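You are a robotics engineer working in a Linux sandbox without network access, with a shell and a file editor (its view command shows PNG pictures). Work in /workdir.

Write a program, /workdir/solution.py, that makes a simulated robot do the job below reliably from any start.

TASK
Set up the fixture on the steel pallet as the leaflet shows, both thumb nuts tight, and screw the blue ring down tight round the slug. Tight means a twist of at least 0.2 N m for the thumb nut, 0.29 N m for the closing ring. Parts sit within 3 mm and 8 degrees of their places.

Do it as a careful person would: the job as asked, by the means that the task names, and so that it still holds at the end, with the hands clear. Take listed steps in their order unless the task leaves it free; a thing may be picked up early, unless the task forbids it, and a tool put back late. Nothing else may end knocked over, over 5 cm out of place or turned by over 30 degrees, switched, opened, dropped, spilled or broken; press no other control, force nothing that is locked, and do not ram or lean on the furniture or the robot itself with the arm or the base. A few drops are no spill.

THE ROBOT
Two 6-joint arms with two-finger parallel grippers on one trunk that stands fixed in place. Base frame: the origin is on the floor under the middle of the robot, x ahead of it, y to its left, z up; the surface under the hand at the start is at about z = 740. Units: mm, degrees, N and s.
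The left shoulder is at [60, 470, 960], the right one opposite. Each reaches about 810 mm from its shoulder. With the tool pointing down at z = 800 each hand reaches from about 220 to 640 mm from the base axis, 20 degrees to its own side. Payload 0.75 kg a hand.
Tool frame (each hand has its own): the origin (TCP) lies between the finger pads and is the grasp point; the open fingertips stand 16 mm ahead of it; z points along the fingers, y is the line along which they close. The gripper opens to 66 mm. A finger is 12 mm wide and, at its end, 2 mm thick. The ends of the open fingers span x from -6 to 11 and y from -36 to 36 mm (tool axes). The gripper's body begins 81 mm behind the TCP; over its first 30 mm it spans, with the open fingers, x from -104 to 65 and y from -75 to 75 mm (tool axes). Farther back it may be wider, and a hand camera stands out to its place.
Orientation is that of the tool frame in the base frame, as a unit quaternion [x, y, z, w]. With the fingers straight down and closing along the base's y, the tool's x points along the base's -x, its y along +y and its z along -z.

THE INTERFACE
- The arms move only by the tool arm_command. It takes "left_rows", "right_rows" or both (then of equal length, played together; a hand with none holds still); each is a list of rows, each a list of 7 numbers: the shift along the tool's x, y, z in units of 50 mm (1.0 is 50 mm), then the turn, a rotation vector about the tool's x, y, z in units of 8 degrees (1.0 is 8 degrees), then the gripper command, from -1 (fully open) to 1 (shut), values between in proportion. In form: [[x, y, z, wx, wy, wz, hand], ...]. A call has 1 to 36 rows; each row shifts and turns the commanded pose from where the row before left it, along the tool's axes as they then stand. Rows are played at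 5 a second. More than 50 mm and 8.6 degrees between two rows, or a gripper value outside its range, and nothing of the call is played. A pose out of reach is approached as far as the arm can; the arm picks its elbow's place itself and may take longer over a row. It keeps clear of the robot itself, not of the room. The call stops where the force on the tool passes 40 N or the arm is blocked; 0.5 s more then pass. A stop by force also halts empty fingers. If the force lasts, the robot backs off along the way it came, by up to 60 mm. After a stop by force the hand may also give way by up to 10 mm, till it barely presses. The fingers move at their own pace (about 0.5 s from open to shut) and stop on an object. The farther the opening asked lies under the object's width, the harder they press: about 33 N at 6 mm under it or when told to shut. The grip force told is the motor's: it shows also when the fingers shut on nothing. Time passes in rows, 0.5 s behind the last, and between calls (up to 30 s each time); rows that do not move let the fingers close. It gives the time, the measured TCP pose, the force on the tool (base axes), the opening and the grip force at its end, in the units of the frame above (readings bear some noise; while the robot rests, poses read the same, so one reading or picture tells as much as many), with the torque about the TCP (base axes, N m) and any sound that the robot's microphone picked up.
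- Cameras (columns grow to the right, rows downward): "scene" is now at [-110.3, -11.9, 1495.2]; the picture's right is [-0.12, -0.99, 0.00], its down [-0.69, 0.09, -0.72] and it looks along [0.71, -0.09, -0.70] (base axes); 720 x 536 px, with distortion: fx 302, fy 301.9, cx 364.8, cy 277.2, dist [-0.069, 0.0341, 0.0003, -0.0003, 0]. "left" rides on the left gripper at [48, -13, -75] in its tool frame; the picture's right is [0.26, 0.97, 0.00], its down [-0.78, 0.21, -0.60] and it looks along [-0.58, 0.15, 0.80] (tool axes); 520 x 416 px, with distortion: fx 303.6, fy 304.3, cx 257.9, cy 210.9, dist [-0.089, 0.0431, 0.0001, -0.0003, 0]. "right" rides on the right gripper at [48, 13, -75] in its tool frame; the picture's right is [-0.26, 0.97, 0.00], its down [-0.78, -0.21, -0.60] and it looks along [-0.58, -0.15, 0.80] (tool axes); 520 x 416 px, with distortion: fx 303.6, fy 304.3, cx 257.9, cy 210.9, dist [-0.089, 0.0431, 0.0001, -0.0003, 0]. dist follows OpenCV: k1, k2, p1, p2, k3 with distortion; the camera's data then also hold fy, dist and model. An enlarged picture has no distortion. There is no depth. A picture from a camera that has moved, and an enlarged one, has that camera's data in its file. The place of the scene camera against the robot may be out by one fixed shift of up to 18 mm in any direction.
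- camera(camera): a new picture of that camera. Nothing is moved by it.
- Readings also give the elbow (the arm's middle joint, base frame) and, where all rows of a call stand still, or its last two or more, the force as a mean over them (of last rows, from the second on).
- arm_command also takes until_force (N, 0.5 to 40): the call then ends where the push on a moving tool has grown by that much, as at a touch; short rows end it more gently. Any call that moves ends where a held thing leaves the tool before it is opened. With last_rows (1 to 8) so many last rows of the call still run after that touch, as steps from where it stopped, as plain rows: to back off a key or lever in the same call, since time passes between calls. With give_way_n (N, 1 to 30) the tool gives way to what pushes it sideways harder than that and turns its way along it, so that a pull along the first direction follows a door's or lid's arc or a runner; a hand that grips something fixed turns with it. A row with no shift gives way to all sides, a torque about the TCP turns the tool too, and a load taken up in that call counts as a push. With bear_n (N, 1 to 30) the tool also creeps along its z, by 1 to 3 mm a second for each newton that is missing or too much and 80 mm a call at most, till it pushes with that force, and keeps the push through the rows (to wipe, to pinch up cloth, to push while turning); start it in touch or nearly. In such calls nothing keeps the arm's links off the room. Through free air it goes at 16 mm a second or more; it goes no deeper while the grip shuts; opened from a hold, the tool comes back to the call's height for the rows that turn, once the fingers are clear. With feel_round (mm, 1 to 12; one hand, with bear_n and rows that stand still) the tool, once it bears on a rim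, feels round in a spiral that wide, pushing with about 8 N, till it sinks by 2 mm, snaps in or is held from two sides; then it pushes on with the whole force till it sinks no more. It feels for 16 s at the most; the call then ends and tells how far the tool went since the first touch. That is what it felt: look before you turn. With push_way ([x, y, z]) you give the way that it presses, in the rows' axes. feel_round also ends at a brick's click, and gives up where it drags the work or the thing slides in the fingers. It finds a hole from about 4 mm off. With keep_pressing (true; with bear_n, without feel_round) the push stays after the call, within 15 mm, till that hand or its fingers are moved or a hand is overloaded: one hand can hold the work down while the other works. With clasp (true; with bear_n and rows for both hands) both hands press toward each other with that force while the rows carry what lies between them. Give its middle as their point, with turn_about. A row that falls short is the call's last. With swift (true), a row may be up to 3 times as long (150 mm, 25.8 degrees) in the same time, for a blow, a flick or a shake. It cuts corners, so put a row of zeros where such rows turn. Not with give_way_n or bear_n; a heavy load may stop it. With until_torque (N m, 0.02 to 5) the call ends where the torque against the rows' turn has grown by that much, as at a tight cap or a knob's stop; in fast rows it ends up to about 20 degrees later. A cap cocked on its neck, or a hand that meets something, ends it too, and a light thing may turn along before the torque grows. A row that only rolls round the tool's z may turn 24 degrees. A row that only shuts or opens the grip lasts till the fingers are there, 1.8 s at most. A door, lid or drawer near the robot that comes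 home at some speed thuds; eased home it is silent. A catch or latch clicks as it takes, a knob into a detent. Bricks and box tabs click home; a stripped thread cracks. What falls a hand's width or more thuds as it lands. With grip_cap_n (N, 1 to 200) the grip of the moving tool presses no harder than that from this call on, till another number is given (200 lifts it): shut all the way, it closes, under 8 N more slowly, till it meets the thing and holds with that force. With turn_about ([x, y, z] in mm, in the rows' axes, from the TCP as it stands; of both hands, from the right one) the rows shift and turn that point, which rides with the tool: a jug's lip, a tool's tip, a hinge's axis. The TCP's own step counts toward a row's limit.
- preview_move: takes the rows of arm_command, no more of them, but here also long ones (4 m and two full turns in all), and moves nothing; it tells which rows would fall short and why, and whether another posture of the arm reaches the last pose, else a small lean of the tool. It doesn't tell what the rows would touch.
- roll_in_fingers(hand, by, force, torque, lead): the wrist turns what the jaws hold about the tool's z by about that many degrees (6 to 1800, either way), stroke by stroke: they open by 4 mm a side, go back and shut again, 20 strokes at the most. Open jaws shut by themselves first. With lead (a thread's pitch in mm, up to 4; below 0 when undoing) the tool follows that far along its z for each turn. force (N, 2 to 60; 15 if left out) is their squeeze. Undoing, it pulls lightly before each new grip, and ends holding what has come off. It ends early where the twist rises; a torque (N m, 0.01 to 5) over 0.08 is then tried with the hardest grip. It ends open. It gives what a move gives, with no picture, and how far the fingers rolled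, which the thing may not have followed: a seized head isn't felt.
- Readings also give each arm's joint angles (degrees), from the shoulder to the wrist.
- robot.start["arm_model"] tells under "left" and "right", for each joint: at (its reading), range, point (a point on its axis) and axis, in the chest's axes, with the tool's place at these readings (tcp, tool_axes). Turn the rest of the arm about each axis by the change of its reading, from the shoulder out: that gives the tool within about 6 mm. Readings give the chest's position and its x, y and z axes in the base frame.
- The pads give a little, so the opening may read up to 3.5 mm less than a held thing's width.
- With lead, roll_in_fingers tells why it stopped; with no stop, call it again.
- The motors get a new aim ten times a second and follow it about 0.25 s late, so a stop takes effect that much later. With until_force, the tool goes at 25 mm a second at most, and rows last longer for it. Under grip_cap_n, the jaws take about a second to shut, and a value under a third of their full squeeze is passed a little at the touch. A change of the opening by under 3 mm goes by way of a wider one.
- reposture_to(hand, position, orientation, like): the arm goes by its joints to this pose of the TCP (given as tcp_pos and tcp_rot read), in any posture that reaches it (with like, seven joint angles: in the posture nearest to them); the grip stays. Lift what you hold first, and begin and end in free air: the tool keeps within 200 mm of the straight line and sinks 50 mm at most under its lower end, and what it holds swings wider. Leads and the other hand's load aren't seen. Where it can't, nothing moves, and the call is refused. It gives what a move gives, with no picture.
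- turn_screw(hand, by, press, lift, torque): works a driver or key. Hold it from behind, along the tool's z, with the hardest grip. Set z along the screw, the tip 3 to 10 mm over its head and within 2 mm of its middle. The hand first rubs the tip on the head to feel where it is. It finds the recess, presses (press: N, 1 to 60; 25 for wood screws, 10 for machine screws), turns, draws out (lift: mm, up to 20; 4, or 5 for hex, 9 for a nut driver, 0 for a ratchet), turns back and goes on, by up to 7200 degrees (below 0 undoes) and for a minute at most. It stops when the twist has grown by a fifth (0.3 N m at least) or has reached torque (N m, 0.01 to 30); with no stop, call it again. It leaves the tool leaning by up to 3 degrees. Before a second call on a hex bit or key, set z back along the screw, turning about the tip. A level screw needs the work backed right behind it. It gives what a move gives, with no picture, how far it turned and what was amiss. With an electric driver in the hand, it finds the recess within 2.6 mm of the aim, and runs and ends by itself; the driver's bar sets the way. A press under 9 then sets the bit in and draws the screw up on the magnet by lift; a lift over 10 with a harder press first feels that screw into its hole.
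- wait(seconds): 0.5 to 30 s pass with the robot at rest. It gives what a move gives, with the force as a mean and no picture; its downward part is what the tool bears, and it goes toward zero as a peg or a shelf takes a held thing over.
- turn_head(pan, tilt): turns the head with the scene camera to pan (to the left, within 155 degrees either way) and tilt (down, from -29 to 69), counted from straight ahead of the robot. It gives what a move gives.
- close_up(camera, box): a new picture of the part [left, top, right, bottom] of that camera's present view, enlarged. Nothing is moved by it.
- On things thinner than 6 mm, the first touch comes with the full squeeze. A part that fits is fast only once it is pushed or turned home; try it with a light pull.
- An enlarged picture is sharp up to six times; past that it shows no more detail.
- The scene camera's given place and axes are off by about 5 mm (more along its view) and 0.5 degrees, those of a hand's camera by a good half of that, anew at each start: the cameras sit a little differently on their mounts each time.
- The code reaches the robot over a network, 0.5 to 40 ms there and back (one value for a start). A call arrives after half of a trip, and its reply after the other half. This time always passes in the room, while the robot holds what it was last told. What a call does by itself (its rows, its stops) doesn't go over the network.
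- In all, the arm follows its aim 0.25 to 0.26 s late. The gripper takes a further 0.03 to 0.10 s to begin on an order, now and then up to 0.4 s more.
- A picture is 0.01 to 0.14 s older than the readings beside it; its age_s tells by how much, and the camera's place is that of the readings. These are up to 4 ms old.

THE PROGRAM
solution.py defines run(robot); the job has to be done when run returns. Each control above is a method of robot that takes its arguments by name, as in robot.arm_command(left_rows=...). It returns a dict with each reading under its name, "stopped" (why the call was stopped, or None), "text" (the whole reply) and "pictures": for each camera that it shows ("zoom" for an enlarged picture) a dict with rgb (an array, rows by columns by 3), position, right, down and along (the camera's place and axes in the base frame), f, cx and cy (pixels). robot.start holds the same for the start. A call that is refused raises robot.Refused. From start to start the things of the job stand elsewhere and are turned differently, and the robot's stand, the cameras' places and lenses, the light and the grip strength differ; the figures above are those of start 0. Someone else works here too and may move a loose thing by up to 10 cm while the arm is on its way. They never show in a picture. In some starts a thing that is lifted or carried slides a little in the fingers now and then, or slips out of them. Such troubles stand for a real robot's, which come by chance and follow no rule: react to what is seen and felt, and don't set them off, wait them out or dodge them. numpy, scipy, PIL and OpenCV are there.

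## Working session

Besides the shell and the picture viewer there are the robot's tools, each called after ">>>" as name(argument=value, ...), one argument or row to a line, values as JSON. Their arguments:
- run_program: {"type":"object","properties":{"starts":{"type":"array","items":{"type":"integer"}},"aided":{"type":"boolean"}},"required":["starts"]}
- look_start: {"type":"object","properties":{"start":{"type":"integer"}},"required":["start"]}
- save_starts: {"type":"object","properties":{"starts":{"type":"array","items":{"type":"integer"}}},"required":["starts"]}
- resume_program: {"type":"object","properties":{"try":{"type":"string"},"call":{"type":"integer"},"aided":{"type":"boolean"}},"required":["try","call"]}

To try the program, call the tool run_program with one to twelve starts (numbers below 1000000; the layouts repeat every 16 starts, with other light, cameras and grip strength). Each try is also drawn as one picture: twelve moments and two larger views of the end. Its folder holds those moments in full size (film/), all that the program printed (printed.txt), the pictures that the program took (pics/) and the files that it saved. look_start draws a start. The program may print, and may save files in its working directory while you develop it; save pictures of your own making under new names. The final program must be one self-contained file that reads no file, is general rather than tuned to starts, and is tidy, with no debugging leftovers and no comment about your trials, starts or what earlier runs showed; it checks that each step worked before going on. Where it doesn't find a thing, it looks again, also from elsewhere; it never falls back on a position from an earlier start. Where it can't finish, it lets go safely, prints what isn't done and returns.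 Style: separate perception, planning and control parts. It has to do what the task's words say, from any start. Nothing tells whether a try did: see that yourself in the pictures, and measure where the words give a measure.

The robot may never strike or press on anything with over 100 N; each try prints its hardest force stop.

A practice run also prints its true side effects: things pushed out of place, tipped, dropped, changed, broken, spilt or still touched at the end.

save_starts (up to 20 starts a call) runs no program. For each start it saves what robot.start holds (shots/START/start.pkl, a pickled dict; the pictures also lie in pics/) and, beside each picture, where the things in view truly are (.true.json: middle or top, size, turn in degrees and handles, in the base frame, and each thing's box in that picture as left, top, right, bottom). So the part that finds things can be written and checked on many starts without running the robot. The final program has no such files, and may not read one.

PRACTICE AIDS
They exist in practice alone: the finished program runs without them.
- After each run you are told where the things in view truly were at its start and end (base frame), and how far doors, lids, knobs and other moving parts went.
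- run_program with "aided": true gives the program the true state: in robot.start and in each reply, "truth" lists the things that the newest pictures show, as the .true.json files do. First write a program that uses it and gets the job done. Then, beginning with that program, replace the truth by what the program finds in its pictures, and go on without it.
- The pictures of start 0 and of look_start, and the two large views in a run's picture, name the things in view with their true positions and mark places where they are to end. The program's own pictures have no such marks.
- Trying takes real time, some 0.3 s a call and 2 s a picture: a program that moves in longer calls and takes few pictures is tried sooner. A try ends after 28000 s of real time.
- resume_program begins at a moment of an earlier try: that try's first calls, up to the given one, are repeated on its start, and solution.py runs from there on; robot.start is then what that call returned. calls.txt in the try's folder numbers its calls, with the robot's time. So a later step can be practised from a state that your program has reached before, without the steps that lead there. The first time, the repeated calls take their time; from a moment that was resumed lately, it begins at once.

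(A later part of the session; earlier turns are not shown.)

```bash
cd /workdir; cat src/e_world.py src/b_models.py
```

```text
class World:
    """What the robot knows of the bench, and the looking that keeps it true.

    The pallet fixes the frame: the scene camera is set by it, and the arms learn where they
    are in it from what their cameras see.
    """

    WORK_AREA = np.array([(205, -430, 750), (205, 470, 750), (690, -430, 770), (690, 470, 770)], float)
    KIT = ('riser', 'chuck', 'ring', 'slug', 'jaw', 'jaw', 'nut', 'nut', 'pin', 'pin')

    def __init__(self, link):
        self.link = link
        self.pallet = self.board = self.terrain = self.scene_pose = None
        self.bodies, self.refuted = [], []
        self.random = np.random.default_rng(0)

    @property
    def fixture(self):
        """The pallet with all that has been fitted to it."""
        return [self.pallet] + [body for body in self.bodies if body.kind in self.KIT and not body.loose]

    # ---- the scene camera

    def scene_view(self, point, zoom=6.0):
        view = self.link.close_up('scene', zoom, carry(inverse(self.scene_pose), point))
        view.pose = self.scene_pose
        return view

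    def mosaic(self, columns=3, rows=2, widen=1.0):
        """A sharp picture of the whole work area."""
        ways = carry(inverse(self.scene_pose), self.WORK_AREA)
        ways = ways[:, :2] / ways[:, 2:]
        middle, span = (ways.max(0) + ways.min(0)) / 2, np.ptp(ways, axis=0) * widen
        lens = self.link.robot.start['pictures']['scene']
        full = np.array(lens['rgb'].shape[1::-1]) / lens['f']
        zoom = min(6.0, *(0.95 * full * (columns, rows) / span))
        grid = itertools.product(np.arange(rows) - (rows - 1) / 2, np.arange(columns) - (columns - 1) / 2)
        tiles = [self.link.close_up('scene', zoom, np.r_[middle + 0.93 * full / zoom * (i, j), 1]) for j, i in grid]
        view = stitch(tiles, 1500)
        view.pose = self.scene_pose
        return view

    def find_kit(self, pan, tilt, widen):
        """Turns the head to the bench, and finds the pallet and the board; gives the picture."""
        self.link.call('turn_head', pan=pan, tilt=tilt)
        self.scene_pose = self.link.close_up('scene').pose
        view = self.mosaic(round(3 * widen), round(2 * widen), widen)
        found = locate_kit(view)
        if found:
            self.pallet, self.board = found
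            self.scene_pose, self.bodies = view.pose, list(found)
            self.pallet.seen = agreement([view], self.pallet, self.bodies)[0]
            return view

    def survey(self, view, seats=()):
        """Brings the world up to date with a picture of the whole bench; parts may be in these seats."""
        finder = Finder(view, self.board, self.refuted)
        self.follow_pallet(finder)
        for body in [body for body in self.bodies if body.loose or body.kind == 'holder']:
            if agreement([view], body, self.bodies)[0] < 0.8 * body.seen:
                self.bodies.remove(body)
        if not any(body.kind == 'holder' for body in self.bodies):
            self.admit(view, *finder.find('holder', self.bodies), 0.5)
        for seat in seats:
            if seat.kind in self.missing() and not any(seat.guides(body) for body in self.bodies):
                self.admit(view, *finder.find_in(seat, self.bodies), 0.5)
        for kind in self.missing():
            self.admit(view, *finder.find(kind, self.bodies), 0.36)
        self.terrain = Terrain(finder, self.bodies)

    def follow_pallet(self, finder):
        """Finds the pallet anew, should it have been moved."""
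        view, pallet = finder.view, self.pallet
        freedom = Freedom(self.fixture, pallet.middle, spread((3, 3, 0.001), (0.001, 0.001, 2)))
        if agreement([view], pallet, self.bodies)[0] < 0.6 * pallet.seen:
            score, found = finder.find('pallet', [self.board])
            if score > CLEAR_SCORE['pallet'] and found.axis[2] > 0.999:
                yaw = wrapped(bearing(found.pose[:3, 0]) - bearing(pallet.pose[:3, 0]), 180)
                freedom.move(np.r_[(found.middle - pallet.middle)[:2], 0, 0, 0, np.radians(yaw)])
                freedom.twist = np.zeros(6)
        fit([view], self.fixture, [freedom], self.bodies)

    def admit(self, view, score, body, least):
        """Notes a thing that was found, if its score is high enough."""
        if score > least:
            body.seen = agreement([view], body, self.bodies)[0]
            self.bodies.append(body)
            if body.kind in self.KIT:
                self.put(body, 1.5)

    def missing(self):
        kinds = list(self.KIT)
        for body in self.bodies:
            if body.kind in kinds:
                kinds.remove(body.kind)
        return kinds

    def put(self, body, sigma):
        """Notes a loose part, whose place is known to so many mm."""
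        level = min(abs(body.axis[2] - 1), abs(body.axis[2] + 1)) < 1e-4
        body.sigma = spread((sigma, sigma, 0.3), (0.2, 0.2, 3)) if level else spread(sigma, 300 / body.shape.radius)
        body.loose = True

    # ---- the hand cameras

    def calibrate_camera(self, arm):
        """Finds how the hand's camera truly sits, by the edges of the fingers at two openings."""
        shots = []
        for opening in (14.0, 46.0):
            arm.set_opening(opening)
            shots.append((self.link.close_up(arm.side), arm.bodies(np.eye(4))[:2]))
        best = (-1.0, arm.mount)
        for offset in [0 * Z] + [sign * 3.0 * axis for axis in (X, Y) for sign in (-1, 1)]:
            for view, _ in shots:
                view.pose = shift(offset) @ arm.mount
            freedom = Freedom([view for view, _ in shots], arm.mount[:3, 3] + offset, spread(2.5, 0.3))
            freedom.twist[:3] = offset
            pairs = [(view, finger, fingers) for view, fingers in shots for finger in fingers]
            fit_pairs(pairs, [freedom], ((3, 5),) + WIDE)
            best = max(best, (sum(Trace(*pair).support() for pair in pairs), shots[0][0].pose), key=lambda entry: entry[0])
        arm.mount = best[1]

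    def look(self, arm, focus, zoom=2.2, overhead=False):
        """Corrects the arm, its load and the parts in view by new pictures round a point."""
        camera = arm.pose @ arm.mount
        views = [self.link.close_up(arm.side)]
        if zoom:
            views.append(self.link.close_up(arm.side, zoom, carry(inverse(camera), focus)))
        for view in views:
            view.pose = camera
        return Sighting(self, arm, views, [self.scene_view(focus)] if overhead else [])

    def confirm(self, arm, part):
        """Looks at a loose part with a hand's camera, and makes sure that it is there."""
        sighting = self.look(arm, part.middle)
        if sighting.share(part) < 0.68 or part.sigma[3] > 0.01:
            sighting.seek(part, sighting.nearby(part))
        if sighting.share(part) < 0.45:
            self.bodies.remove(part)
            self.refuted.append(part)
            raise Setback(f'the {part.kind} is not where it was')

    def scan(self, arm):
        """Looks for the missing parts in the wide picture of a hand's camera."""
        sighting = self.look(arm, self.pallet.middle, zoom=None)
        finder = Finder(sighting.views[0], self.board, self.refuted)
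        for kind in self.missing():
            self.admit(finder.view, *finder.find(kind, self.bodies + sighting.gripper), 0.45)

    # ---- room to move

    def clearance(self, points, margins, skip=()):
        """By how much the points keep their margins from everything; 25 mm is the most that is told."""
        gaps = np.minimum(self.terrain.clearance(points), trunk_distance(points))
        low = points[:, 2] < BOARD_Z + 140
        for body in self.bodies:
            if body not in skip and low.any():
                near = low & (np.linalg.norm(points - body.middle, axis=1) < body.shape.radius + 35)
                if near.any():
                    gaps[near] = np.minimum(gaps[near], body.distance(points[near]))
        return min(25.0, float((gaps - margins).min()))


class Sighting:
    """Pictures from one pose of a hand, fitted together with all that they show."""

    def __init__(self, world, arm, views, overhead):
        self.world, self.arm, self.views, self.overhead = world, arm, views, overhead
        self.gripper = arm.bodies(arm.pose)
        self.others = world.bodies + self.gripper
        self.riders = views + self.gripper + [arm.load] * bool(arm.load)
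        self.things = [body for body in world.bodies if body is not arm.load
                       and any(len(Trace(view, body, self.others)) > 5 for view in views[:1] + overhead)]
        self.align()
        self.refine()

    def traces(self):
        return [trace for trace in (Trace(self.views[0], body, self.others) for body in self.things) if len(trace)]

    def quality(self):
        """The share of all edges in the wide picture that it confirms."""
        traces = self.traces()
        return sum(trace.support() for trace in traces) / max(sum(trace.weights.sum() for trace in traces), 20)

    def search(self, calibration, trials):
        """The best match of the wide picture that a calibration allows: its merit, the hand's freedom and state."""
        hand = Freedom(self.riders, self.arm.pose[:3, 3], calibration.doubt(self.arm.q))
        home, traces = hand.state(), self.traces()
        best = (-np.inf, hand, home)
        for twist in [np.zeros(6)] + (best_twists(self.views[0], traces, hand, trials, self.world.random) if traces else []):
            if best[0] == -np.inf or norm((twist - best[2][1]) / spread(1.5, 0.5)) > 1:
                hand.move(twist)
                fit(self.views[:1], self.things, [hand], self.others, WIDE[:4])
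                merit = sum(trace.support() for trace in self.traces()) - 0.5 * hand.surprise()
                best = max(best, (merit, hand, hand.state()), key=lambda entry: entry[0])
                hand.restore(home)
        return best

    def align(self):
        """Moves the hand to where the wide picture best matches; if the match is poor, doubts the calibration."""
        arm = self.arm
        sigma = np.sqrt(np.diag(arm.calibration.doubt(arm.q))) / spread(4.0, 1.0)
        merit, self.hand, state = self.search(arm.calibration, int(np.clip(40 * (sigma ** 2).sum(), 10, 250)))
        home = self.hand.state()
        self.hand.restore(state)
        if self.quality() < 0.6:
            self.hand.restore(home)
            doubted = arm.calibration.doubted()
            wide_merit, wide_hand, wide_state = self.search(doubted, 250)
            if wide_merit > 1.15 * merit + 8:
                arm.calibration, self.hand, state = doubted, wide_hand, wide_state
            self.hand.restore(state)

    def refine(self):
        arm, load, tool = self.arm, self.arm.load, self.gripper[2]
        freedoms = [self.hand] + [Freedom([body], body.middle, body.sigma) for body in self.things if body.sigma is not None]
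        for view in self.overhead:
            freedoms.append(Freedom([view], view.eye, spread(0.3, 0.001)))
            freedoms.append(Freedom(self.world.fixture, self.world.pallet.middle, spread((0.4, 0.4, 0.001), (0.001, 0.001, 0.2))))
        if load:
            self.seek_load()
            freedoms.append(Freedom([load], carry(tool.pose, 9 * Z), load.sigma, tool.pose[:3, :3]))
        fit(self.views + self.overhead, self.things + [load] * bool(load), freedoms, self.others, WIDE[1:])
        arm.calibration.learn(arm.q, self.hand.twist, self.hand.covariance)
        if load:
            arm.hold = inverse(tool.pose) @ load.pose

    def seek_load(self):
        """Finds the held part in the fingers, where it may have slid or turned."""
        load, tool = self.arm.load, self.gripper[2].pose
        start, best = load.pose, (-1.0, load.pose)
        for slide, angle in [(0 * Z, 0)] + [(way * k, 0) for way in (X, -X, Z, -Z) for k in (3.5,)] + [(0 * Z, -7), (0 * Z, 7)]:
            load.pose = tool @ shift(slide) @ turn(Y, angle, 9 * Z) @ inverse(tool) @ start
            freedom = Freedom([load], carry(tool, 9 * Z), load.sigma, tool[:3, :3])
            fit(self.views[-1:], [load], [freedom], self.others, WIDE[:4])
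            share = agreement(self.views[-1:], load, self.others)[0]
            best = max(best, (share, load.pose), key=lambda entry: entry[0])
            if share > 0.72:
                break
        load.pose = best[1]

    def nearby(self, part):
        """Poses that a loose part may have instead of the one noted."""
        view, poses = self.views[0], []
        way = unit(part.middle - view.eye)
        for _, move in best_shifts(view, [part], self.others, 25, 4, 1.5):
            poses.append(shift(move - way * move[2] / min(way[2], -0.3)) @ part.pose)
        if part.sigma[3] > 0.01:
            angle = 280 / part.shape.radius
            poses += [turn(axis, sign * angle, carry(pose, part.shape.middle)) @ pose
                      for pose in poses[:2] for axis in (X, Y) for sign in (-1, 1)]
        return poses

    def seek(self, part, poses):
        """Gives a part the best of some poses, each fitted to the pictures."""
        views, start = self.views + self.overhead, part.pose

        def merit():
            return sum(Trace(view, part, self.others).support() for view in views) * agreement(views, part, self.others)[0]

        best = (1.1 * merit(), start)
        for part.pose in poses:
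            fit(views, [part], [Freedom([part], part.middle, part.sigma)], self.others)
            best = max(best, (merit(), part.pose), key=lambda entry: entry[0])
        part.pose = best[1]

    def share(self, body):
        """The share of a body's edges in view that the hand's pictures confirm."""
        return agreement(self.views, body, self.others)[0]


# The kit. A part's origin is the middle of its foot and its z points up; a jaw's origin lies
# on the axis of its bore, with its back toward y.
BENCH_Z, BOARD_THICKNESS = 740.0, 18.0
BOARD_Z = BENCH_Z + BOARD_THICKNESS
BOARD_SIZE = np.array([539.0, 299.0])
PALLET_TOP, STUD_TOP, STUD_X, PIN_X = 22.0, 69.2, 62.0, 38.0
RISER_TOP, FLANGE_TOP, BOSS_TOP = 14.0, 12.0, 36.0
PIN_DEPTH, BORE_DEPTH, RING_Z = 16.0, 24.0, 60.0
HEIGHT = dict(pin=40.0, slug=58.0, nut=17.0, ring=30.0, jaw=38.0, riser=RISER_TOP, chuck=BOSS_TOP)
ROUND_KINDS = ('pin', 'slug', 'nut', 'ring')
UP, DOWN, OUT, IN = (0, 1), (0, -1), (1, 0), (-1, 0)


def drill(shape, z, holes, face=UP):
    for (x, radius), sign in itertools.product(holes, (-1, 1)):
        shape.circle(radius, z, face, face, centre=(sign * x, 0), weight=1.5)


def make_pallet():
    shape = Shape()
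    shape.slab(169.8, 99.8, 0, PALLET_TOP - 0.3)
    drill(shape, PALLET_TOP, [(PIN_X, 5.25)])
    for x in (-STUD_X, STUD_X):
        shape.tube(4.0, PALLET_TOP, STUD_TOP, centre=(x, 0), bevel=1.0)
        shape.barrel(3.85, PALLET_TOP + 1, STUD_TOP - 2, (x, 0), 0.6)
        shape.circle(3.0, STUD_TOP, UP, (1, 1), (x, 0), 0.6)
    return shape


def make_plate(thickness):
    shape = Shape()
    shape.slab(149.7, 55.8, 0.2, thickness - 0.1)
    for z, face in ((thickness - 0.1, UP), (0.2, DOWN)):
        drill(shape, z, [(PIN_X, 5.43), (STUD_X, 4.78)], face)
    return shape


def make_chuck():
    shape = make_plate(FLANGE_TOP)
    shape.tube(23.0, FLANGE_TOP, BOSS_TOP, 18.5, bevel=1.3)
    shape.barrel(23.0, FLANGE_TOP + 8, BOSS_TOP - 2, weight=0.5)
    shape.circle(21.85, BOSS_TOP, UP, (1, 1), weight=0.8)
    shape.circle(19.65, BOSS_TOP, UP, (-1, 1), weight=0.6)
    shape.circle(18.45, BOSS_TOP - 1.2, IN, (-1, 1), weight=0.8)
    shape.circle(22.7, FLANGE_TOP, UP, OUT, weight=0.5, hollow=1)
    return shape


def make_rod(radius, length, chamfer, depth):
    shape = Shape()
    shape.tube(radius, 0, length, bevel=chamfer + 0.2)
    shape.skin = np.vstack([shape.skin, np.outer(np.arange(6, length - 4, 7), Z)])
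    shape.barrel(radius, depth, length - depth, weight=0.7)
    for end, face, sign in ((length, UP, 1), (0, DOWN, -1)):
        shape.circle(radius - chamfer, end, face, (1, sign))
        shape.circle(radius, end - sign * depth, OUT, (1, sign), weight=0.7)
    return shape


def make_nut():
    shape = Shape()
    shape.tube(13.0, 5.0, 17.0, 4.3, bevel=1.0)
    shape.tube(8.0, 0.0, 7.0, 4.3, bevel=1.0)
    shape.barrel(12.9, 6.0, 15.5)
    shape.barrel(8.0, 0.5, 4.5, weight=0.5)
    shape.circle(12.25, 17.0, UP, (1, 1))
    shape.circle(12.9, 5.7, DOWN, OUT)
    shape.circle(7.95, 0.4, DOWN, OUT, weight=0.7)
    for end, face, sign in ((17.0, UP, 1), (0.0, DOWN, -1)):
        shape.circle(5.04, end, face, (-1, sign))
        shape.circle(4.3, end - sign * 0.9, (-1, sign), (-1, sign), weight=0.7)
    return shape


def make_ring():
    shape = Shape()
    shape.tube(29.0, 0.0, 26.0, 23.3, bevel=1.3)
    shape.tube(27.0, 24.0, 30.0, 14.1, bevel=1.3)
    shape.barrel(29.0, 2.0, 24.0)
    shape.circle(25.85, 30.0, UP, (1, 1))
    shape.circle(14.8, 30.0, UP, (-1, 1))
    shape.circle(14.1, 29.0, IN, (-1, 1), weight=0.6)
    shape.circle(28.5, 0.5, OUT, DOWN)
    shape.circle(24.0, 0.0, DOWN, DOWN)
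    return shape


def make_jaw():
    outer, inner, cut, top = 18.1, 12.95, 2.0, 37.7
    shape = Shape()
    shape.tube(outer, 0, 38.0, inner, bevel=0.8, cut=cut)
    shape.barrel(outer, 1, top - 1, half_angle=83)
    shape.circle(outer, top - 0.2, UP, OUT, half_angle=83)
    shape.circle(14.8, top, UP, (-1, 1), half_angle=82, weight=0.5)
    shape.circle(outer, 0.3, DOWN, OUT, half_angle=83)
    shape.circle(inner, 0.1, DOWN, IN, half_angle=81)
    for sign in (-1, 1):
        far, near = (sign * np.sqrt(radius ** 2 - cut ** 2) for radius in (outer, inner))
        shape.line((far, cut, 1), (far, cut, top - 1), -Y, sign * X, step=2)
        shape.line((near, cut, 1), (near, cut, top - 3), -Y, -sign * X, 0.4, step=2)
        shape.line((near, cut, 0.1), (far, cut, 0.1), -Y, -Z, step=1.5)
    return shape


def make_board():
    shape = Shape()
    shape.slab(*BOARD_SIZE, -BOARD_THICKNESS, -0.5, 0.3, step=10)
    shape.deck = 0.0
    return shape


def make_holder():
    shape = Shape()
    shape.slab(79.8, 27.8, 0, 19.8)
    drill(shape, 19.8, [(23.0, 5.5)])
    return shape


def make_finger(side):
    """One finger in the tool's frame when the gripper is shut."""
    def section(z):
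        back = 16.0 - z
        wide, inner, outer = 5.05 + 0.308 * back, 0.065 * back, 0.3 + 0.262 * back
        return [np.array([2.55 + a * (wide - c), side * b, z])
                for a in (1, -1) for b, c in ((inner, 0), (outer, 0.06 * back))]

    shape, tip, waist = Shape(), section(16.0), section(-24.0)
    shape.hull(tip + section(-40.0), bevel=1.0, step=3)
    shape.hull(section(-36.0) + [(x, side * y, z) for x in (-22, 27) for y in (7.5, 30) for z in (-50, -81)], step=8)
    shape.line(tip[0], waist[0], -side * Y, unit((1, 0, 0.3)), step=1.5)
    shape.line(tip[2], waist[2], -side * Y, unit((-1, 0, 0.3)), step=1.5)
    shape.line(tip[1], waist[1], unit((0, side, 0.3)), unit((1, 0, 0.3)), step=1.5)
    shape.line(tip[0], tip[2], -side * Y, Z, 2.0, step=1.0)
    return shape


def make_palm():
    """The gripper's body with its cameras."""
    shape = Shape()
    shape.box((-28, -92, -125), (40, 92, -81), 12)
    shape.box((-110, -30, -175), (30, 30, -102), 12)
    shape.box((46, -30, -105), (70, 30, -68), 8)
    return shape


def trunk_distance(points):
    """How far points are from the robot's platform and the pedestals of its arms."""
    x, y, z = points.T
    return np.minimum(np.maximum(x - 180, z - 842), np.maximum(np.hypot(x - 60, np.abs(y) - 470) - 130, z - 1000))


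SHAPES = dict(pallet=make_pallet(), riser=make_plate(RISER_TOP), chuck=make_chuck(), nut=make_nut(),
              pin=make_rod(5.0, 40.0, 1.25, 1.4), slug=make_rod(12.5, 58.0, 1.4, 1.7), ring=make_ring(),
              jaw=make_jaw(), board=make_board(), holder=make_holder(), palm=make_palm())
FINGERS = {side: make_finger(side) for side in (-1, 1)}
```

```bash
cd /workdir; cat src/h_plan.py; cat dev/hooks.py
```

```text
# =====================================================================================
# PLANNING
# =====================================================================================

TIP = 16.0
DOWNWARD = turn(Y, 180)
SAFE_TILTS = dict(pin=(), slug=(8,), nut=(10, 20), ring=(15, 30), chuck=(15, 30), riser=(15, 30), jaw=())


class Grasp:
    """A way to hold a part: the tool's pose in the part's frame, and the width between the pads.

    The fingers' middle line crosses the anchor, so deep behind their tips, and leans about the
    closing line. A steep grasp may leave the part on its edge, to settle by itself; tips are such poses.
    """

    def __init__(self, kind, anchor, depth, yaw, lean, width, cost):
        middle = 0.5 if kind in ('nut', 'ring') else 2.0
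        self.pose = shift(anchor) @ turn(Z, yaw) @ turn(Y, lean) @ DOWNWARD @ shift(-middle, 0, depth - TIP)
        self.width, self.lean, self.depth = width, lean, depth
        self.cost = cost + abs(lean) / 60 + (min(abs(lean), 50) / 45) ** 2
        self.opening = min(width + 13, Arm.FULL_OPENING)
        self.tilts = np.array([0] + [tilt for tilt in SAFE_TILTS[kind] if abs(lean) - tilt > 20])
        skin = SHAPES[kind].skin
        turns = [turn(heading(yaw + 90), -np.sign(lean) * tilt) for tilt in self.tilts]
        edges = [skin[carry(tip, skin)[:, 2].argmin()] for tip in turns]
        self.tips = np.array([shift(edge) @ tip @ shift(-edge) for tip, edge in zip(turns, edges)])


def make_grasps(kind):
    leans = [sign * lean for lean in (0, 5, 10, 15, 20, 27, 35, 42, 48) for sign in (1, -1)][1:]
    steep = [sign * lean for lean in (55, 62, 75, 90, 105, 120, 132, 138, 150, 165) for sign in (1, -1)]
    table = dict(
        pin=(10.0, [0], leans + steep[:8], [((0, 0, 30), 7, 0), ((0, 0, 29), 3, 0.5), ((0, 0, 28), 0.5, 1.0)]),
        slug=(25.0, [0], leans + steep[:8], [((0, 0, 49), 7, 0), ((0, 0, 42), 7, 0.3), ((0, 0, 42), 3, 0.7)]),
        nut=(26.0, [0], leans + steep, [((0, 0, 11), 6.5, 0), ((0, 0, 11), 4, 0.4), ((0, 0, 11), 2, 0.9)]),
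        ring=(58.0, [0], leans + steep, [((0, 0, 16), 7, 0), ((0, 0, 19), 5, 0.4)]),
        chuck=(46.0, range(0, 180, 15), leans + steep[:4], [((0, 0, 24), 7, 0)]),
        riser=(56.0, [0], leans + steep[:4], [((0, 0, 8), 5.5, 0), ((0, 0, 8), 3, 0.4)]),
        jaw=(36.0, [90, -90], leans + steep[:8], [((0, 2.5, 34), 7, 0), ((0, 2.5, 30), 3, 0.4), ((0, 4, 26), 0, 1.0)]))
    width, yaws, leans, anchors = table[kind]
    return [Grasp(kind, anchor, depth, yaw, lean, width, cost) for anchor, depth, cost in anchors for yaw in yaws for lean in leans]


def make_symmetries(kind):
    """The motions that leave a part as it is."""
    step = 15 if kind in ROUND_KINDS else 360 if kind == 'jaw' else 180
    flips = [np.eye(4)] + [turn(X, 180, Z * HEIGHT[kind] / 2)] * (kind in ('pin', 'slug', 'riser'))
    return [flip @ turn(Z, yaw) for flip in flips for yaw in range(0, 360, step)]


GRASPS = {kind: make_grasps(kind) for kind in HEIGHT}
SLIDING_GRASPS = [Grasp('riser', (x, 0, 8), 4, 0, lean, 56.0, abs(x) / 60) for x in (-62, -45, 45, 62) for lean in (0, 20, -20, 35, -35)]
SYMMETRIES = {kind: np.array(make_symmetries(kind)) for kind in HEIGHT}


@functools.lru_cache(64)
def hand_points(opening, outermost=False):
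    """Points on the gripper and the margin that each should keep; the margins grow toward the wrist."""
    points = np.vstack([FINGERS[side].skin + side * opening / 2 * Y for side in (-1, 1)] + [SHAPES['palm'].skin])
    if outermost:
        points = points[ConvexHull(points).vertices]
    return points, 0.6 + 0.055 * (TIP - points[:, 2])


def resting(part, pose):
    """The pose at which a part so turned rests on the board, with its middle over that origin."""
    pose = pose @ shift(-part.shape.middle)
    return shift(Z * (BOARD_Z - part.at(pose).skin[:, 2].min())) @ pose


def settled(part, pose):
    """The pose that a part takes when it is left on the board."""
    skin = part.at(pose).skin
    return swing(pose[:3, 2], Z, skin[skin[:, 2].argmin()]) @ pose if pose[2, 2] > 0.75 else pose


class Planner:
    """Chooses grasps, resting places and paths."""

    APPROACH = 42.0

    def __init__(self, world):
        self.world, self.shunned = world, []

    def strain(self, arm, poses, rise):
        """How awkward it is for the arm to be at each pose and to rise from it; infinite if it can't."""
        bare = arm.calibration.bare(poses)
        slack = np.minimum(arm.chain.slack(bare), arm.chain.slack(shift(Z * rise) @ bare))
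        _, _, bend, twist, pitch, roll = np.moveaxis(arm.chain.solve(bare), -1, 0)
        lean = np.degrees(np.arccos(np.clip(-bare[..., 2, 2], -1, 1)))
        able = (slack > 2) & (lean < 53) & (bend < 150) & (pitch > 22) & (pitch < 118) & (abs(twist) < 80) & (abs(roll) < 163)
        cost = 1.5 * (1 - slack / 30).clip(0) ** 2 + (roll / 200) ** 2 + (twist / 70) ** 2 + (lean / 60) ** 2
        for other, pose in self.shunned:
            if other is arm:
                apart = np.abs(poses - pose)[..., :3, :] / (0.25, 0.25, 0.25, 15)
                cost = cost + 1.5 * (apart.max((-2, -1)) < 1)
        return np.where(able, cost, np.inf)

    def crowding(self, pose, opening, part):
        """A cost for how near the open hand comes to other things at a pose and on its way there."""
        room = np.inf
        for back, outermost in ((0, True), (0, False), (15, False), (self.APPROACH, False)):
            points, margins = hand_points(opening, outermost)
            room = min(room, self.world.clearance(carry(pose @ shift(-back * Z), points), margins, [part]))
            if room < 0:
                return np.inf
        return 1.2 * max(0.0, 1 - room / 5) ** 2

    def easiest(self, part, tools, strains, opening):
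        """The cost and the index of the easiest of some poses of the tool at a part."""
        best = (np.inf, None)
        for k in np.argsort(strains):
            if strains[k] >= best[0]:
                break
            cost = strains[k] + self.crowding(tools[k], opening, part)
            if cost < best[0]:
                best = (cost, k)
        return best

    def has_room(self, part, pose, room):
        """Whether a part at a pose would keep so far from all things but the board."""
        skin, skip = part.at(pose).skin, [part, self.world.board]
        return self.world.clearance(skin + 25 * Z, room, skip) >= 0 and all(
            body.distance(skin).min() >= room for body in self.world.bodies
            if body not in skip and norm(body.middle - skin.mean(0)) < body.shape.radius + part.shape.radius + room)

    def free_spots(self, part, count):
        """Upright poses of a part on the board with room round them, those nearest to the pallet first."""
        world, spots = self.world, []
        half = BOARD_SIZE / 2 - 30
        grid = [(x, y, 0) for x in np.arange(-half[0], half[0], 20) for y in np.arange(-half[1], half[1], 20)]
        points = sorted(carry(world.board.pose, grid), key=lambda p: norm(p - world.pallet.pose[:3, 3]) + 0.4 * p[0])
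        yaws = (0,) if part.kind in ROUND_KINDS else (0, 90, 45, 135)
        for point, yaw, room in ((p, yaw, room) for room in (24, 12) for p in points for yaw in yaws):
            if len(spots) < count and all(norm(point - spot[:3, 3]) > 55 for spot in spots):
                pose = frame(world.board.pose[:3, :3], point) @ turn(Z, yaw)
                overhang = (np.abs(carry(inverse(world.board.pose), part.at(pose).skin)[:, :2]) - BOARD_SIZE / 2).max()
                if overhang < -10 and self.has_room(part, pose, room):
                    spots.append(pose)
        return spots

    def transfer(self, part, seats):
        """The next move on the cheapest way of a part to one of the seats; it may end at a resting place."""
        search = Search(self, part, seats)
        best = search.solve()
        if best.cost > Search.RESTAGING + 0.5:
            spots = self.free_spots(part, 12)
            yaws = range(0, 360, 45) if part.kind == 'jaw' else (0,)
            best = search.solve('upright', [spot @ turn(Z, yaw) for spot in spots for yaw in yaws])
            if best.cost > 3 * Search.RESTAGING and part.kind not in ('riser', 'chuck'):
                poses = [resting(part, spot @ turn(Z, yaw) @ turn(X, -90)) for spot in spots[:6] for yaw in range(0, 360, 30)]
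                best = search.solve('lying', [pose for pose in poses if self.has_room(part, pose, 5)])
        return self.slide(part) if best.arm is None and part.kind == 'riser' else best

    def slide(self, part):
        """A short slide that frees a plate which can be gripped only near an end."""
        best, spins = Transfer(np.inf), SYMMETRIES[part.kind]
        moves = [shift(length * heading(angle)) for length in (30, 55) for angle in range(0, 360, 30)]
        moves = [move for move in moves if self.has_room(part, move @ part.pose, 8)
                 and self.has_room(part, between(np.eye(4), move, 0.4) @ part.pose, 0)]
        for arm, grasp, start in itertools.product(self.world.link.arms, SLIDING_GRASPS, part.pose @ spins):
            tools = np.array([np.eye(4)] + moves) @ start @ grasp.pose
            strains = self.strain(arm, tools, 15)
            cost = grasp.cost + strains[0]
            if moves and cost < best.cost and np.isfinite(self.crowding(tools[0], grasp.opening, part)):
                extra, k = self.easiest(part, tools[1:], strains[1:], grasp.opening)
                if cost + extra < best.cost:
                    best = Transfer(cost + extra, arm, grasp, start, moves[k] @ start, slides=True)
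        return best

    def refuge(self, arm):
        """A pose on the board at which the arm can leave its load: upright, or else as it is."""
        part = arm.load
        spots = self.free_spots(part, 8)
        yaws = range(0, 360, 180 if part.kind in ('riser', 'chuck') else 30)
        for stance in (np.eye(4), swing(part.pose[2, :3], Z)) * bool(spots):
            poses = np.array([resting(part, spot @ turn(Z, yaw) @ stance) for spot in spots for yaw in yaws])
            tools = poses @ inverse(arm.hold)
            k = self.easiest(part, tools, self.strain(arm, tools, 20), round(arm.grip_width + 9))[1]
            if k is not None:
                return poses[k]

    def strokes(self, part):
        """The arm, the grasp and the poses of an upright part through which one stroke turns it farthest."""
        poses = np.array([part.pose @ turn(Z, yaw) for yaw in range(0, 360, 5)])
        best = (0, None, None, None)
        for grasp, arm in itertools.product(GRASPS[part.kind], self.world.link.arms):
            if abs(grasp.lean) <= 20 and grasp.depth > 6:
                tools = poses @ grasp.pose
                rolls = arm.chain.solve(arm.calibration.bare(tools))[:, 5]
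                able = np.isfinite(self.strain(arm, tools, 12)) & (np.abs(rolls) < 153)
                order = np.array([k for k in np.argsort(rolls) if able[k]], int)
                run = max(np.split(order, np.flatnonzero(np.diff(rolls[order]) > 9) + 1), key=len)
                merit = len(run) / (1 + abs(grasp.lean) / 15)
                if merit > best[0] and all(np.isfinite(self.crowding(tool, grasp.width + 9, part)) for tool in tools[run[::4]]):
                    best = (merit, arm, grasp, poses[run])
        return best[1:]

    def route(self, arm, goal):
        """A path of the joints to a pose, no higher than it needs to be; None if there is none."""
        points, margins = hand_points(round(max(arm.opening, arm.width)))
        skip = [arm.load]
        if arm.load:
            skin = carry(arm.hold, arm.load.shape.skin)
            points, margins = np.vstack([points, skin]), np.r_[margins, np.zeros(len(skin))]
        ends = [arm.pose, goal]
        lows = [carry(end, points)[:, 2].min() for end in ends]
        for level, tuck in itertools.product(min(lows) + np.arange(0, 260, 15), (0, 70)):
            tops = []
            for end, low in zip(ends, lows):
                inward = unit((arm.chain.shoulder - end[:3, 3]) * (1, 1, 0))
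                tops.append(shift(Z * max(0.0, level - low) + tuck * inward * (level - low > 60)) @ end)
            first, last = (arm.calibration.solve(top) for top in tops)
            distance, angle = gap(*tops)
            count = max(distance / (30 if arm.load else 38), angle / 7, np.abs(last - first).max() / 7)
            across = [first + share * (last - first) for share in eased(count)]
            if distance < 8 and angle < 4 or all(
                    self.world.clearance(carry(arm.calibration.pose(q), points), margins + 12, skip) >= 0
                    for q in np.linspace(first, last, int(count * 2) + 2)):
                up = arm.line(tops[0], 30) if gap(ends[0], tops[0])[0] > 1 else []
                down = arm.line(goal, 25, tops[1]) if gap(goal, tops[1])[0] > 1 else []
                return up + across + down


class Transfer:
    """A plan to move a part once: to a seat, or to a resting place if that is None."""

    def __init__(self, cost, arm=None, grasp=None, start=None, end=None, seat=None, slides=False):
        self.cost, self.arm, self.grasp, self.start, self.end = cost, arm, grasp, start, end
        self.seat, self.slides = seat, slides


class Search:
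    """Finds the cheapest chain of up to three moves that brings a part to a seat.

    Two tables tell, for each stop and each hold, what it costs to pick the part up there and to
    place it there. They begin as lower bounds, and are made exact where the cheapest chain runs.
    """

    PICK, PLACE = 0, 1
    RESTAGING = 2.2

    def __init__(self, planner, part, seats):
        self.planner, self.part, self.seats = planner, part, seats
        self.holds = list(itertools.product(planner.world.link.arms, GRASPS[part.kind]))
        self.stops, self.chosen = [], {}
        self.costs = np.zeros((2, 0, len(self.holds)))
        self.add('start', [part.pose])
        self.add('seat', [seat.pose for seat in seats])

    def options(self, action, role, poses, hold):
        """For each of the poses, those that come to the same, and what they cost if nothing is near."""
        (arm, grasp), same, extra = hold, SYMMETRIES[self.part.kind], 0.0
        if action == self.PLACE:
            same = same[same[:, 2, 2] > 0]
            if role == 'upright':
                same, extra = (same[:, None] @ grasp.tips).reshape(-1, 4, 4), np.tile(grasp.tilts / 25, len(same))
        options = np.array(poses)[:, None] @ same
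        tools = options @ grasp.pose
        points, margins = hand_points(grasp.opening, True)
        lowest = (tools[..., 2, :3] @ points.T - margins).min(-1) + tools[..., 2, 3]
        strains = self.planner.strain(arm, tools, self.seats[0].hover if role == 'seat' else 18)
        return options, np.where(lowest > (BENCH_Z if role == 'start' else BOARD_Z), strains + extra, np.inf)

    def add(self, role, poses):
        costs = np.full((2, len(poses), len(self.holds)), np.inf)
        for action in dict(start=[self.PICK], seat=[self.PLACE]).get(role, [self.PICK, self.PLACE]):
            for k, hold in enumerate(self.holds):
                costs[action, :, k] = self.options(action, role, poses, hold)[1].min(1)
        self.stops += [(role, pose) for pose in poses]
        self.costs = np.concatenate([self.costs, costs], 1)

    def make_exact(self, action, stop, k):
        (role, pose), grasp = self.stops[stop], self.holds[k][1]
        (options,), (strains,) = self.options(action, role, [pose], self.holds[k])
        opening = grasp.opening if action == self.PICK else grasp.width + 7
        self.costs[action, stop, k], best = self.planner.easiest(self.part, options @ grasp.pose, strains, opening)
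        self.chosen[action, stop, k] = None if best is None else options[best]

    def cheapest_chain(self):
        """The cost of the cheapest chain by the tables, and the entries that it runs through."""
        done = np.array([role == 'seat' for role, _ in self.stops])
        grasps = np.array([grasp.cost for _, grasp in self.holds])
        to_go, layers = np.where(done, 0, np.inf), []
        for _ in range(3):
            placing = self.costs[self.PLACE] + to_go[:, None]
            moving = self.costs[self.PICK] + grasps + placing.min(0)
            to_go = np.where(done, 0, moving.min(1) + self.RESTAGING)
            layers.append((moving.argmin(1), placing.argmin(0)))
        entries, stop = [], 0
        for holds, ends in reversed(layers):
            if not done[stop]:
                entries += [(self.PICK, stop, holds[stop]), (self.PLACE, ends[holds[stop]], holds[stop])]
                stop = ends[holds[stop]]
        return to_go[0] - self.RESTAGING, entries

    def solve(self, role=None, poses=()):
        """The first move of the cheapest chain, after more stops have been added."""
        if poses:
            self.add(role, poses)
        while True:
            cost, entries = self.cheapest_chain()
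            if not np.isfinite(cost):
                return Transfer(np.inf)
            rough = [entry for entry in entries if entry not in self.chosen]
            if not rough:
                _, stop, k = entries[1]
                seat = self.seats[stop - 1] if self.stops[stop][0] == 'seat' else None
                return Transfer(cost, *self.holds[k], self.chosen[entries[0]], self.chosen[entries[1]], seat)
            self.make_exact(*rough[0])


class Seat:
    """Where a part belongs on the pallet, and the heights over the pallet's foot on its way there.

    The part's foot is clear of everything at top, meets its guide at entry, and slides freely down to
    rest. From there a threaded part is screwed down till it takes a twist, in N m.
    """

    def __init__(self, name, kind, pallet, place, entry, top=None, rest=None, twist=None):
        z = place[2, 3]
        self.name, self.kind, self.pallet, self.place, self.twist = name, kind, pallet, place, twist
        self.entry, self.hover, self.rest = entry - z, (top or entry) + 13 - z, (rest or z) - z
        self.part, self.tight = None, twist is None

    @property
    def pose(self):
        return self.pallet.pose @ self.place

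    def height(self, part):
        """How far a part is above the seat."""
        return (part.middle - carry(self.pose, part.shape.middle))[2]

    def guides(self, part):
        """Whether a part is in this seat's guide, at whatever height."""
        aside = (part.middle - carry(self.pose, part.shape.middle))[:2]
        return part.kind == self.kind and norm(aside) < 4 and self.height(part) < self.entry + 3

    def holds(self, part):
        """Whether a part has gone in as far as it slides."""
        upright = np.max((part.pose @ SYMMETRIES[self.kind])[:, 2, 2]) > np.cos(np.radians(6))
        return self.guides(part) and upright and self.height(part) < self.rest + (3.5 if self.twist else 2.2)


def make_seats(pallet):
    """The seats in the leaflet's order, in groups within which the order is free."""
    chuck = PALLET_TOP + RISER_TOP
    flange, boss = chuck + FLANGE_TOP, chuck + BOSS_TOP
    floor = boss - BORE_DEPTH
    slug_top = floor + HEIGHT['slug']
    return [
        [Seat('a dowel pin', 'pin', pallet, shift(x, 0, PALLET_TOP - PIN_DEPTH), PALLET_TOP) for x in (-PIN_X, PIN_X)],
        [Seat('the riser', 'riser', pallet, shift(PALLET_TOP * Z), STUD_TOP)],
        [Seat('the chuck body', 'chuck', pallet, shift(chuck * Z), STUD_TOP)],
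        [Seat('a thumb nut', 'nut', pallet, shift(x, 0, flange), STUD_TOP, rest=flange + 7.5, twist=0.2)
         for x in (-STUD_X, STUD_X)],
        [Seat('a soft jaw', 'jaw', pallet, shift(floor * Z) @ turn(Z, yaw), boss) for yaw in (0, 180)],
        [Seat('the slug', 'slug', pallet, shift(floor * Z), floor + HEIGHT['jaw'])],
        [Seat('the ring', 'ring', pallet, shift(RING_Z * Z), slug_top - 26, top=slug_top, rest=RING_Z + 6, twist=0.29)]]


# ---------------- dev hooks
import pickle, time, os, sys
np.set_printoptions(precision=2, suppress=True, linewidth=200)
TXT = open('log.txt', 'w'); REC = []; NCALL = [0]; T0 = time.time()
def say(*a): print(*a, file=TXT, flush=True)
def dtw(t): return np.r_[t[:3], np.degrees(t[3:])]
TN = {'steel pallet':'pallet','dowel pin':'pin','riser plate':'riser','chuck body':'chuck','soft jaw':'jaw','slim aluminium slug':'slug','thumb nut':'nut','closing ring':'ring'}
TRUTH = []; OFF = [None]
def terr(b, since, w):
    ts = [t for n, t in TRUTH if n >= since and TN[t['name']] == b.kind]
    if OFF[0] is None:
        ps = [t for n, t in TRUTH if TN[t['name']] == 'pallet']
        if ps: OFF[0] = np.array(ps[-1]['centre']) - w.pallet.middle
    if not ts or OFF[0] is None: return ''
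    t = min(ts, key=lambda t: norm(t['centre'] - b.middle - OFF[0])); e = b.middle + OFF[0] - t['centre']; a = angle_between(b.axis, Z)
    da = min(abs(a - t['tilt']), abs(180 - a - t['tilt']))
    return f"!{e.round(0).astype(int)}t{a:.0f}/{t['tilt']}" if norm(e) > 2.5 or da > 3 else ''
class Spy:
    def __init__(s, r): s.r = r; s.start = r.start; s.Refused = r.Refused; s.t = 0
    def __getattr__(s, n):
        def f(**kw):
            r = getattr(s.r, n)(**kw); NCALL[0] += 1; s.t = r.get('t', s.t)
            for t in r.get('truth') or []:
                if t['name'] in TN: TRUTH.append((NCALL[0], t))
            if n not in ('close_up',):
                REC.append((n, kw, {k: v for k, v in r.items() if k not in ('pictures', 'truth')}))
                if r.get('stopped') or n not in ('arm_command', 'turn_head') or 'ound' in r['text'] or 'heard' in r['text']:
                    say('   CALL', NCALL[0], n, {k: v for k, v in kw.items() if 'rows' not in k}, '|', ' / '.join(l for l in r['text'].split('\n') if not l.startswith(('left_', 'right_', 'chest', 'head', 'truth')))[:500])
            return r
        return f
def _draw(view, bodies, others, k=1):
    im = np.ascontiguousarray(cv2.resize(view.rgb[..., ::-1], None, fx=k, fy=k))
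    for b in bodies:
        t = Trace(view, b, others)
        if len(t):
            t.match(0.3, 1.2)
            for p, s in zip(t.pixels, t.strength):
                cv2.circle(im, tuple(int(x) for x in ((p + .5) * k - .5) * 16), 14, (0, 255, 0) if s > 0.25 else (0, 0, 255), -1, cv2.LINE_AA, 4)
    return im
class _P(pickle.Pickler):
    light = False
    def persistent_id(s, o):
        if isinstance(o, type) and globals().get(o.__name__) is o and o.__name__ not in ('Rotation',): return ('class', o.__name__)
        if isinstance(o, Shape):
            for k, v in SHAPES.items():
                if v is o: return ('shape', k)
        if isinstance(o, View): o._maps = {}; o._padded = (None, None)
        if s.light and isinstance(o, Link): return ('link', json.dumps({k: v for k, v in o.reading.items() if 'width' in k}))
def dumps(o, light):
    import io
    f = io.BytesIO(); p = _P(f); p.light = light; p.dump(o); return f.getvalue()
import json
_look = World.look; NLOOK = [0]; LOOKS = []
def look(self, arm, focus, *a, **kw):
    since = NCALL[0] + 1; t = time.process_time(); before = arm.pose; hold = arm.hold; snap = dumps((self.bodies, arm, self.scene_pose), True)
    s = _look(self, arm, focus, *a, **kw); NLOOK[0] += 1; t = time.process_time() - t
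    say(f'   look{NLOOK[0]} c{NCALL[0]} t{self.link.robot.t:.0f}', arm.side[0], 'd', dtw(twist_to(before, arm.pose)).round(1), f'q{s.quality():.2f}',
        ' '.join(f'{b.kind}{s.share(b):.2f}{terr(b, since, self)}' for b in s.things + [arm.load] * bool(arm.load) if norm(b.middle - focus) < 45 or b is arm.load),
        *(('hold', dtw(twist_to(hold, arm.hold)).round(1)) if arm.load else ()), f'{t:.1f}s')
    ims = [_draw(v, s.things + s.gripper[:2] + [arm.load] * bool(arm.load), s.others) for v in s.views + s.overhead]
    cv2.imwrite(f'look{NLOOK[0]:03d}.jpg', np.hstack([cv2.resize(i, (int(i.shape[1] * 417 / i.shape[0]), 417), interpolation=cv2.INTER_AREA) for i in ims]), [cv2.IMWRITE_JPEG_QUALITY, 88])
    pickle.dump(dict(call=NCALL[0], snap=snap, focus=focus, n=len(s.views), pose=arm.pose, kw={k: (self.bodies.index(v) if isinstance(v, Body) else v) for k, v in kw.items()},
                     views=[(cv2.imencode('.jpg', v.rgb, [cv2.IMWRITE_JPEG_QUALITY, 97])[1], v.f, v.centre) for v in s.views + s.overhead]), open(f'look{NLOOK[0]:03d}.pkl', 'wb'))
    return s
World.look = look
_survey = World.survey; NSURV = [0]
def survey(self, view, seats=()):
    t = time.process_time(); since = NCALL[0] - 12; _survey(self, view, seats); NSURV[0] += 1
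    say(f'SURVEY{NSURV[0]} c{NCALL[0]} {time.process_time() - t:.0f}s', ' '.join(f'{b.kind}{b.seen:.2f}{terr(b, since, self)}' for b in self.bodies if b.loose or b.kind in ('holder', 'pallet')), 'missing', self.missing())
    cv2.imwrite(f'survey{NSURV[0]}.jpg', _draw(view, self.bodies, self.bodies)); cv2.imwrite(f'survey{NSURV[0]}_raw.jpg', view.rgb[..., ::-1], [cv2.IMWRITE_JPEG_QUALITY, 97])
    pickle.dump((view.f, view.centre, view.pose, [(b.kind, b.pose, b.loose) for b in self.bodies], [t for n, t in TRUTH if n >= since]), open(f'survey{NSURV[0]}.pkl', 'wb'))
World.survey = survey
_complete = Job.complete
def complete(self, seats):
    checkpoint(seats[0].kind, self); _complete(self, seats)
Job.complete = complete
_follow = Arm.follow; MOVES = []
def follow(self, path, *a, **kw):
    q0 = self.q
    r = _follow(self, path, *a, **kw)
    MOVES.append((self.side, q0, np.array(path), self.q, kw))
    if VERBOSE: say(f'      go c{NCALL[0]} n{len(path)}', 'dq', path[-1] - q0, 'err', self.q - path[-1], 'mm', twist_to(self.chain.forward(path[-1]), self.chain.forward(self.q))[:3], 'F', self.link.reading[self.side + '_contact_force'])
    return r
Arm.follow = follow
VERBOSE = False
def checkpoint(name, obj):
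    link = obj.link; robot = link.robot; link.robot = None
    open(f'ck_{name}_{NCALL[0]}.pkl', 'wb').write(dumps((obj, {k: v for k, v in robot.start.items() if k != 'truth'}, NCALL[0]), False))
    link.robot = robot; say('CHECKPOINT', name, NCALL[0])
def restore(path, robot):
    class U(pickle.Unpickler):
        def persistent_load(s, p): return globals()[p[1]] if p[0] == 'class' else SHAPES[p[1]]
    obj, start, NCALL[0] = U(open(path, 'rb')).load()
    obj.link.robot = robot; robot.start = start
    return obj
def run(robot):
    import traceback
    try: main(Spy(robot))
    except Exception: say(traceback.format_exc()); print(traceback.format_exc()[-600:])
    finally:
        pickle.dump(dict(rec=REC, truth=TRUTH, moves=MOVES), open('log.pkl', 'wb')); print('real', round(time.time() - T0), 'cpu', round(time.process_time()))
```

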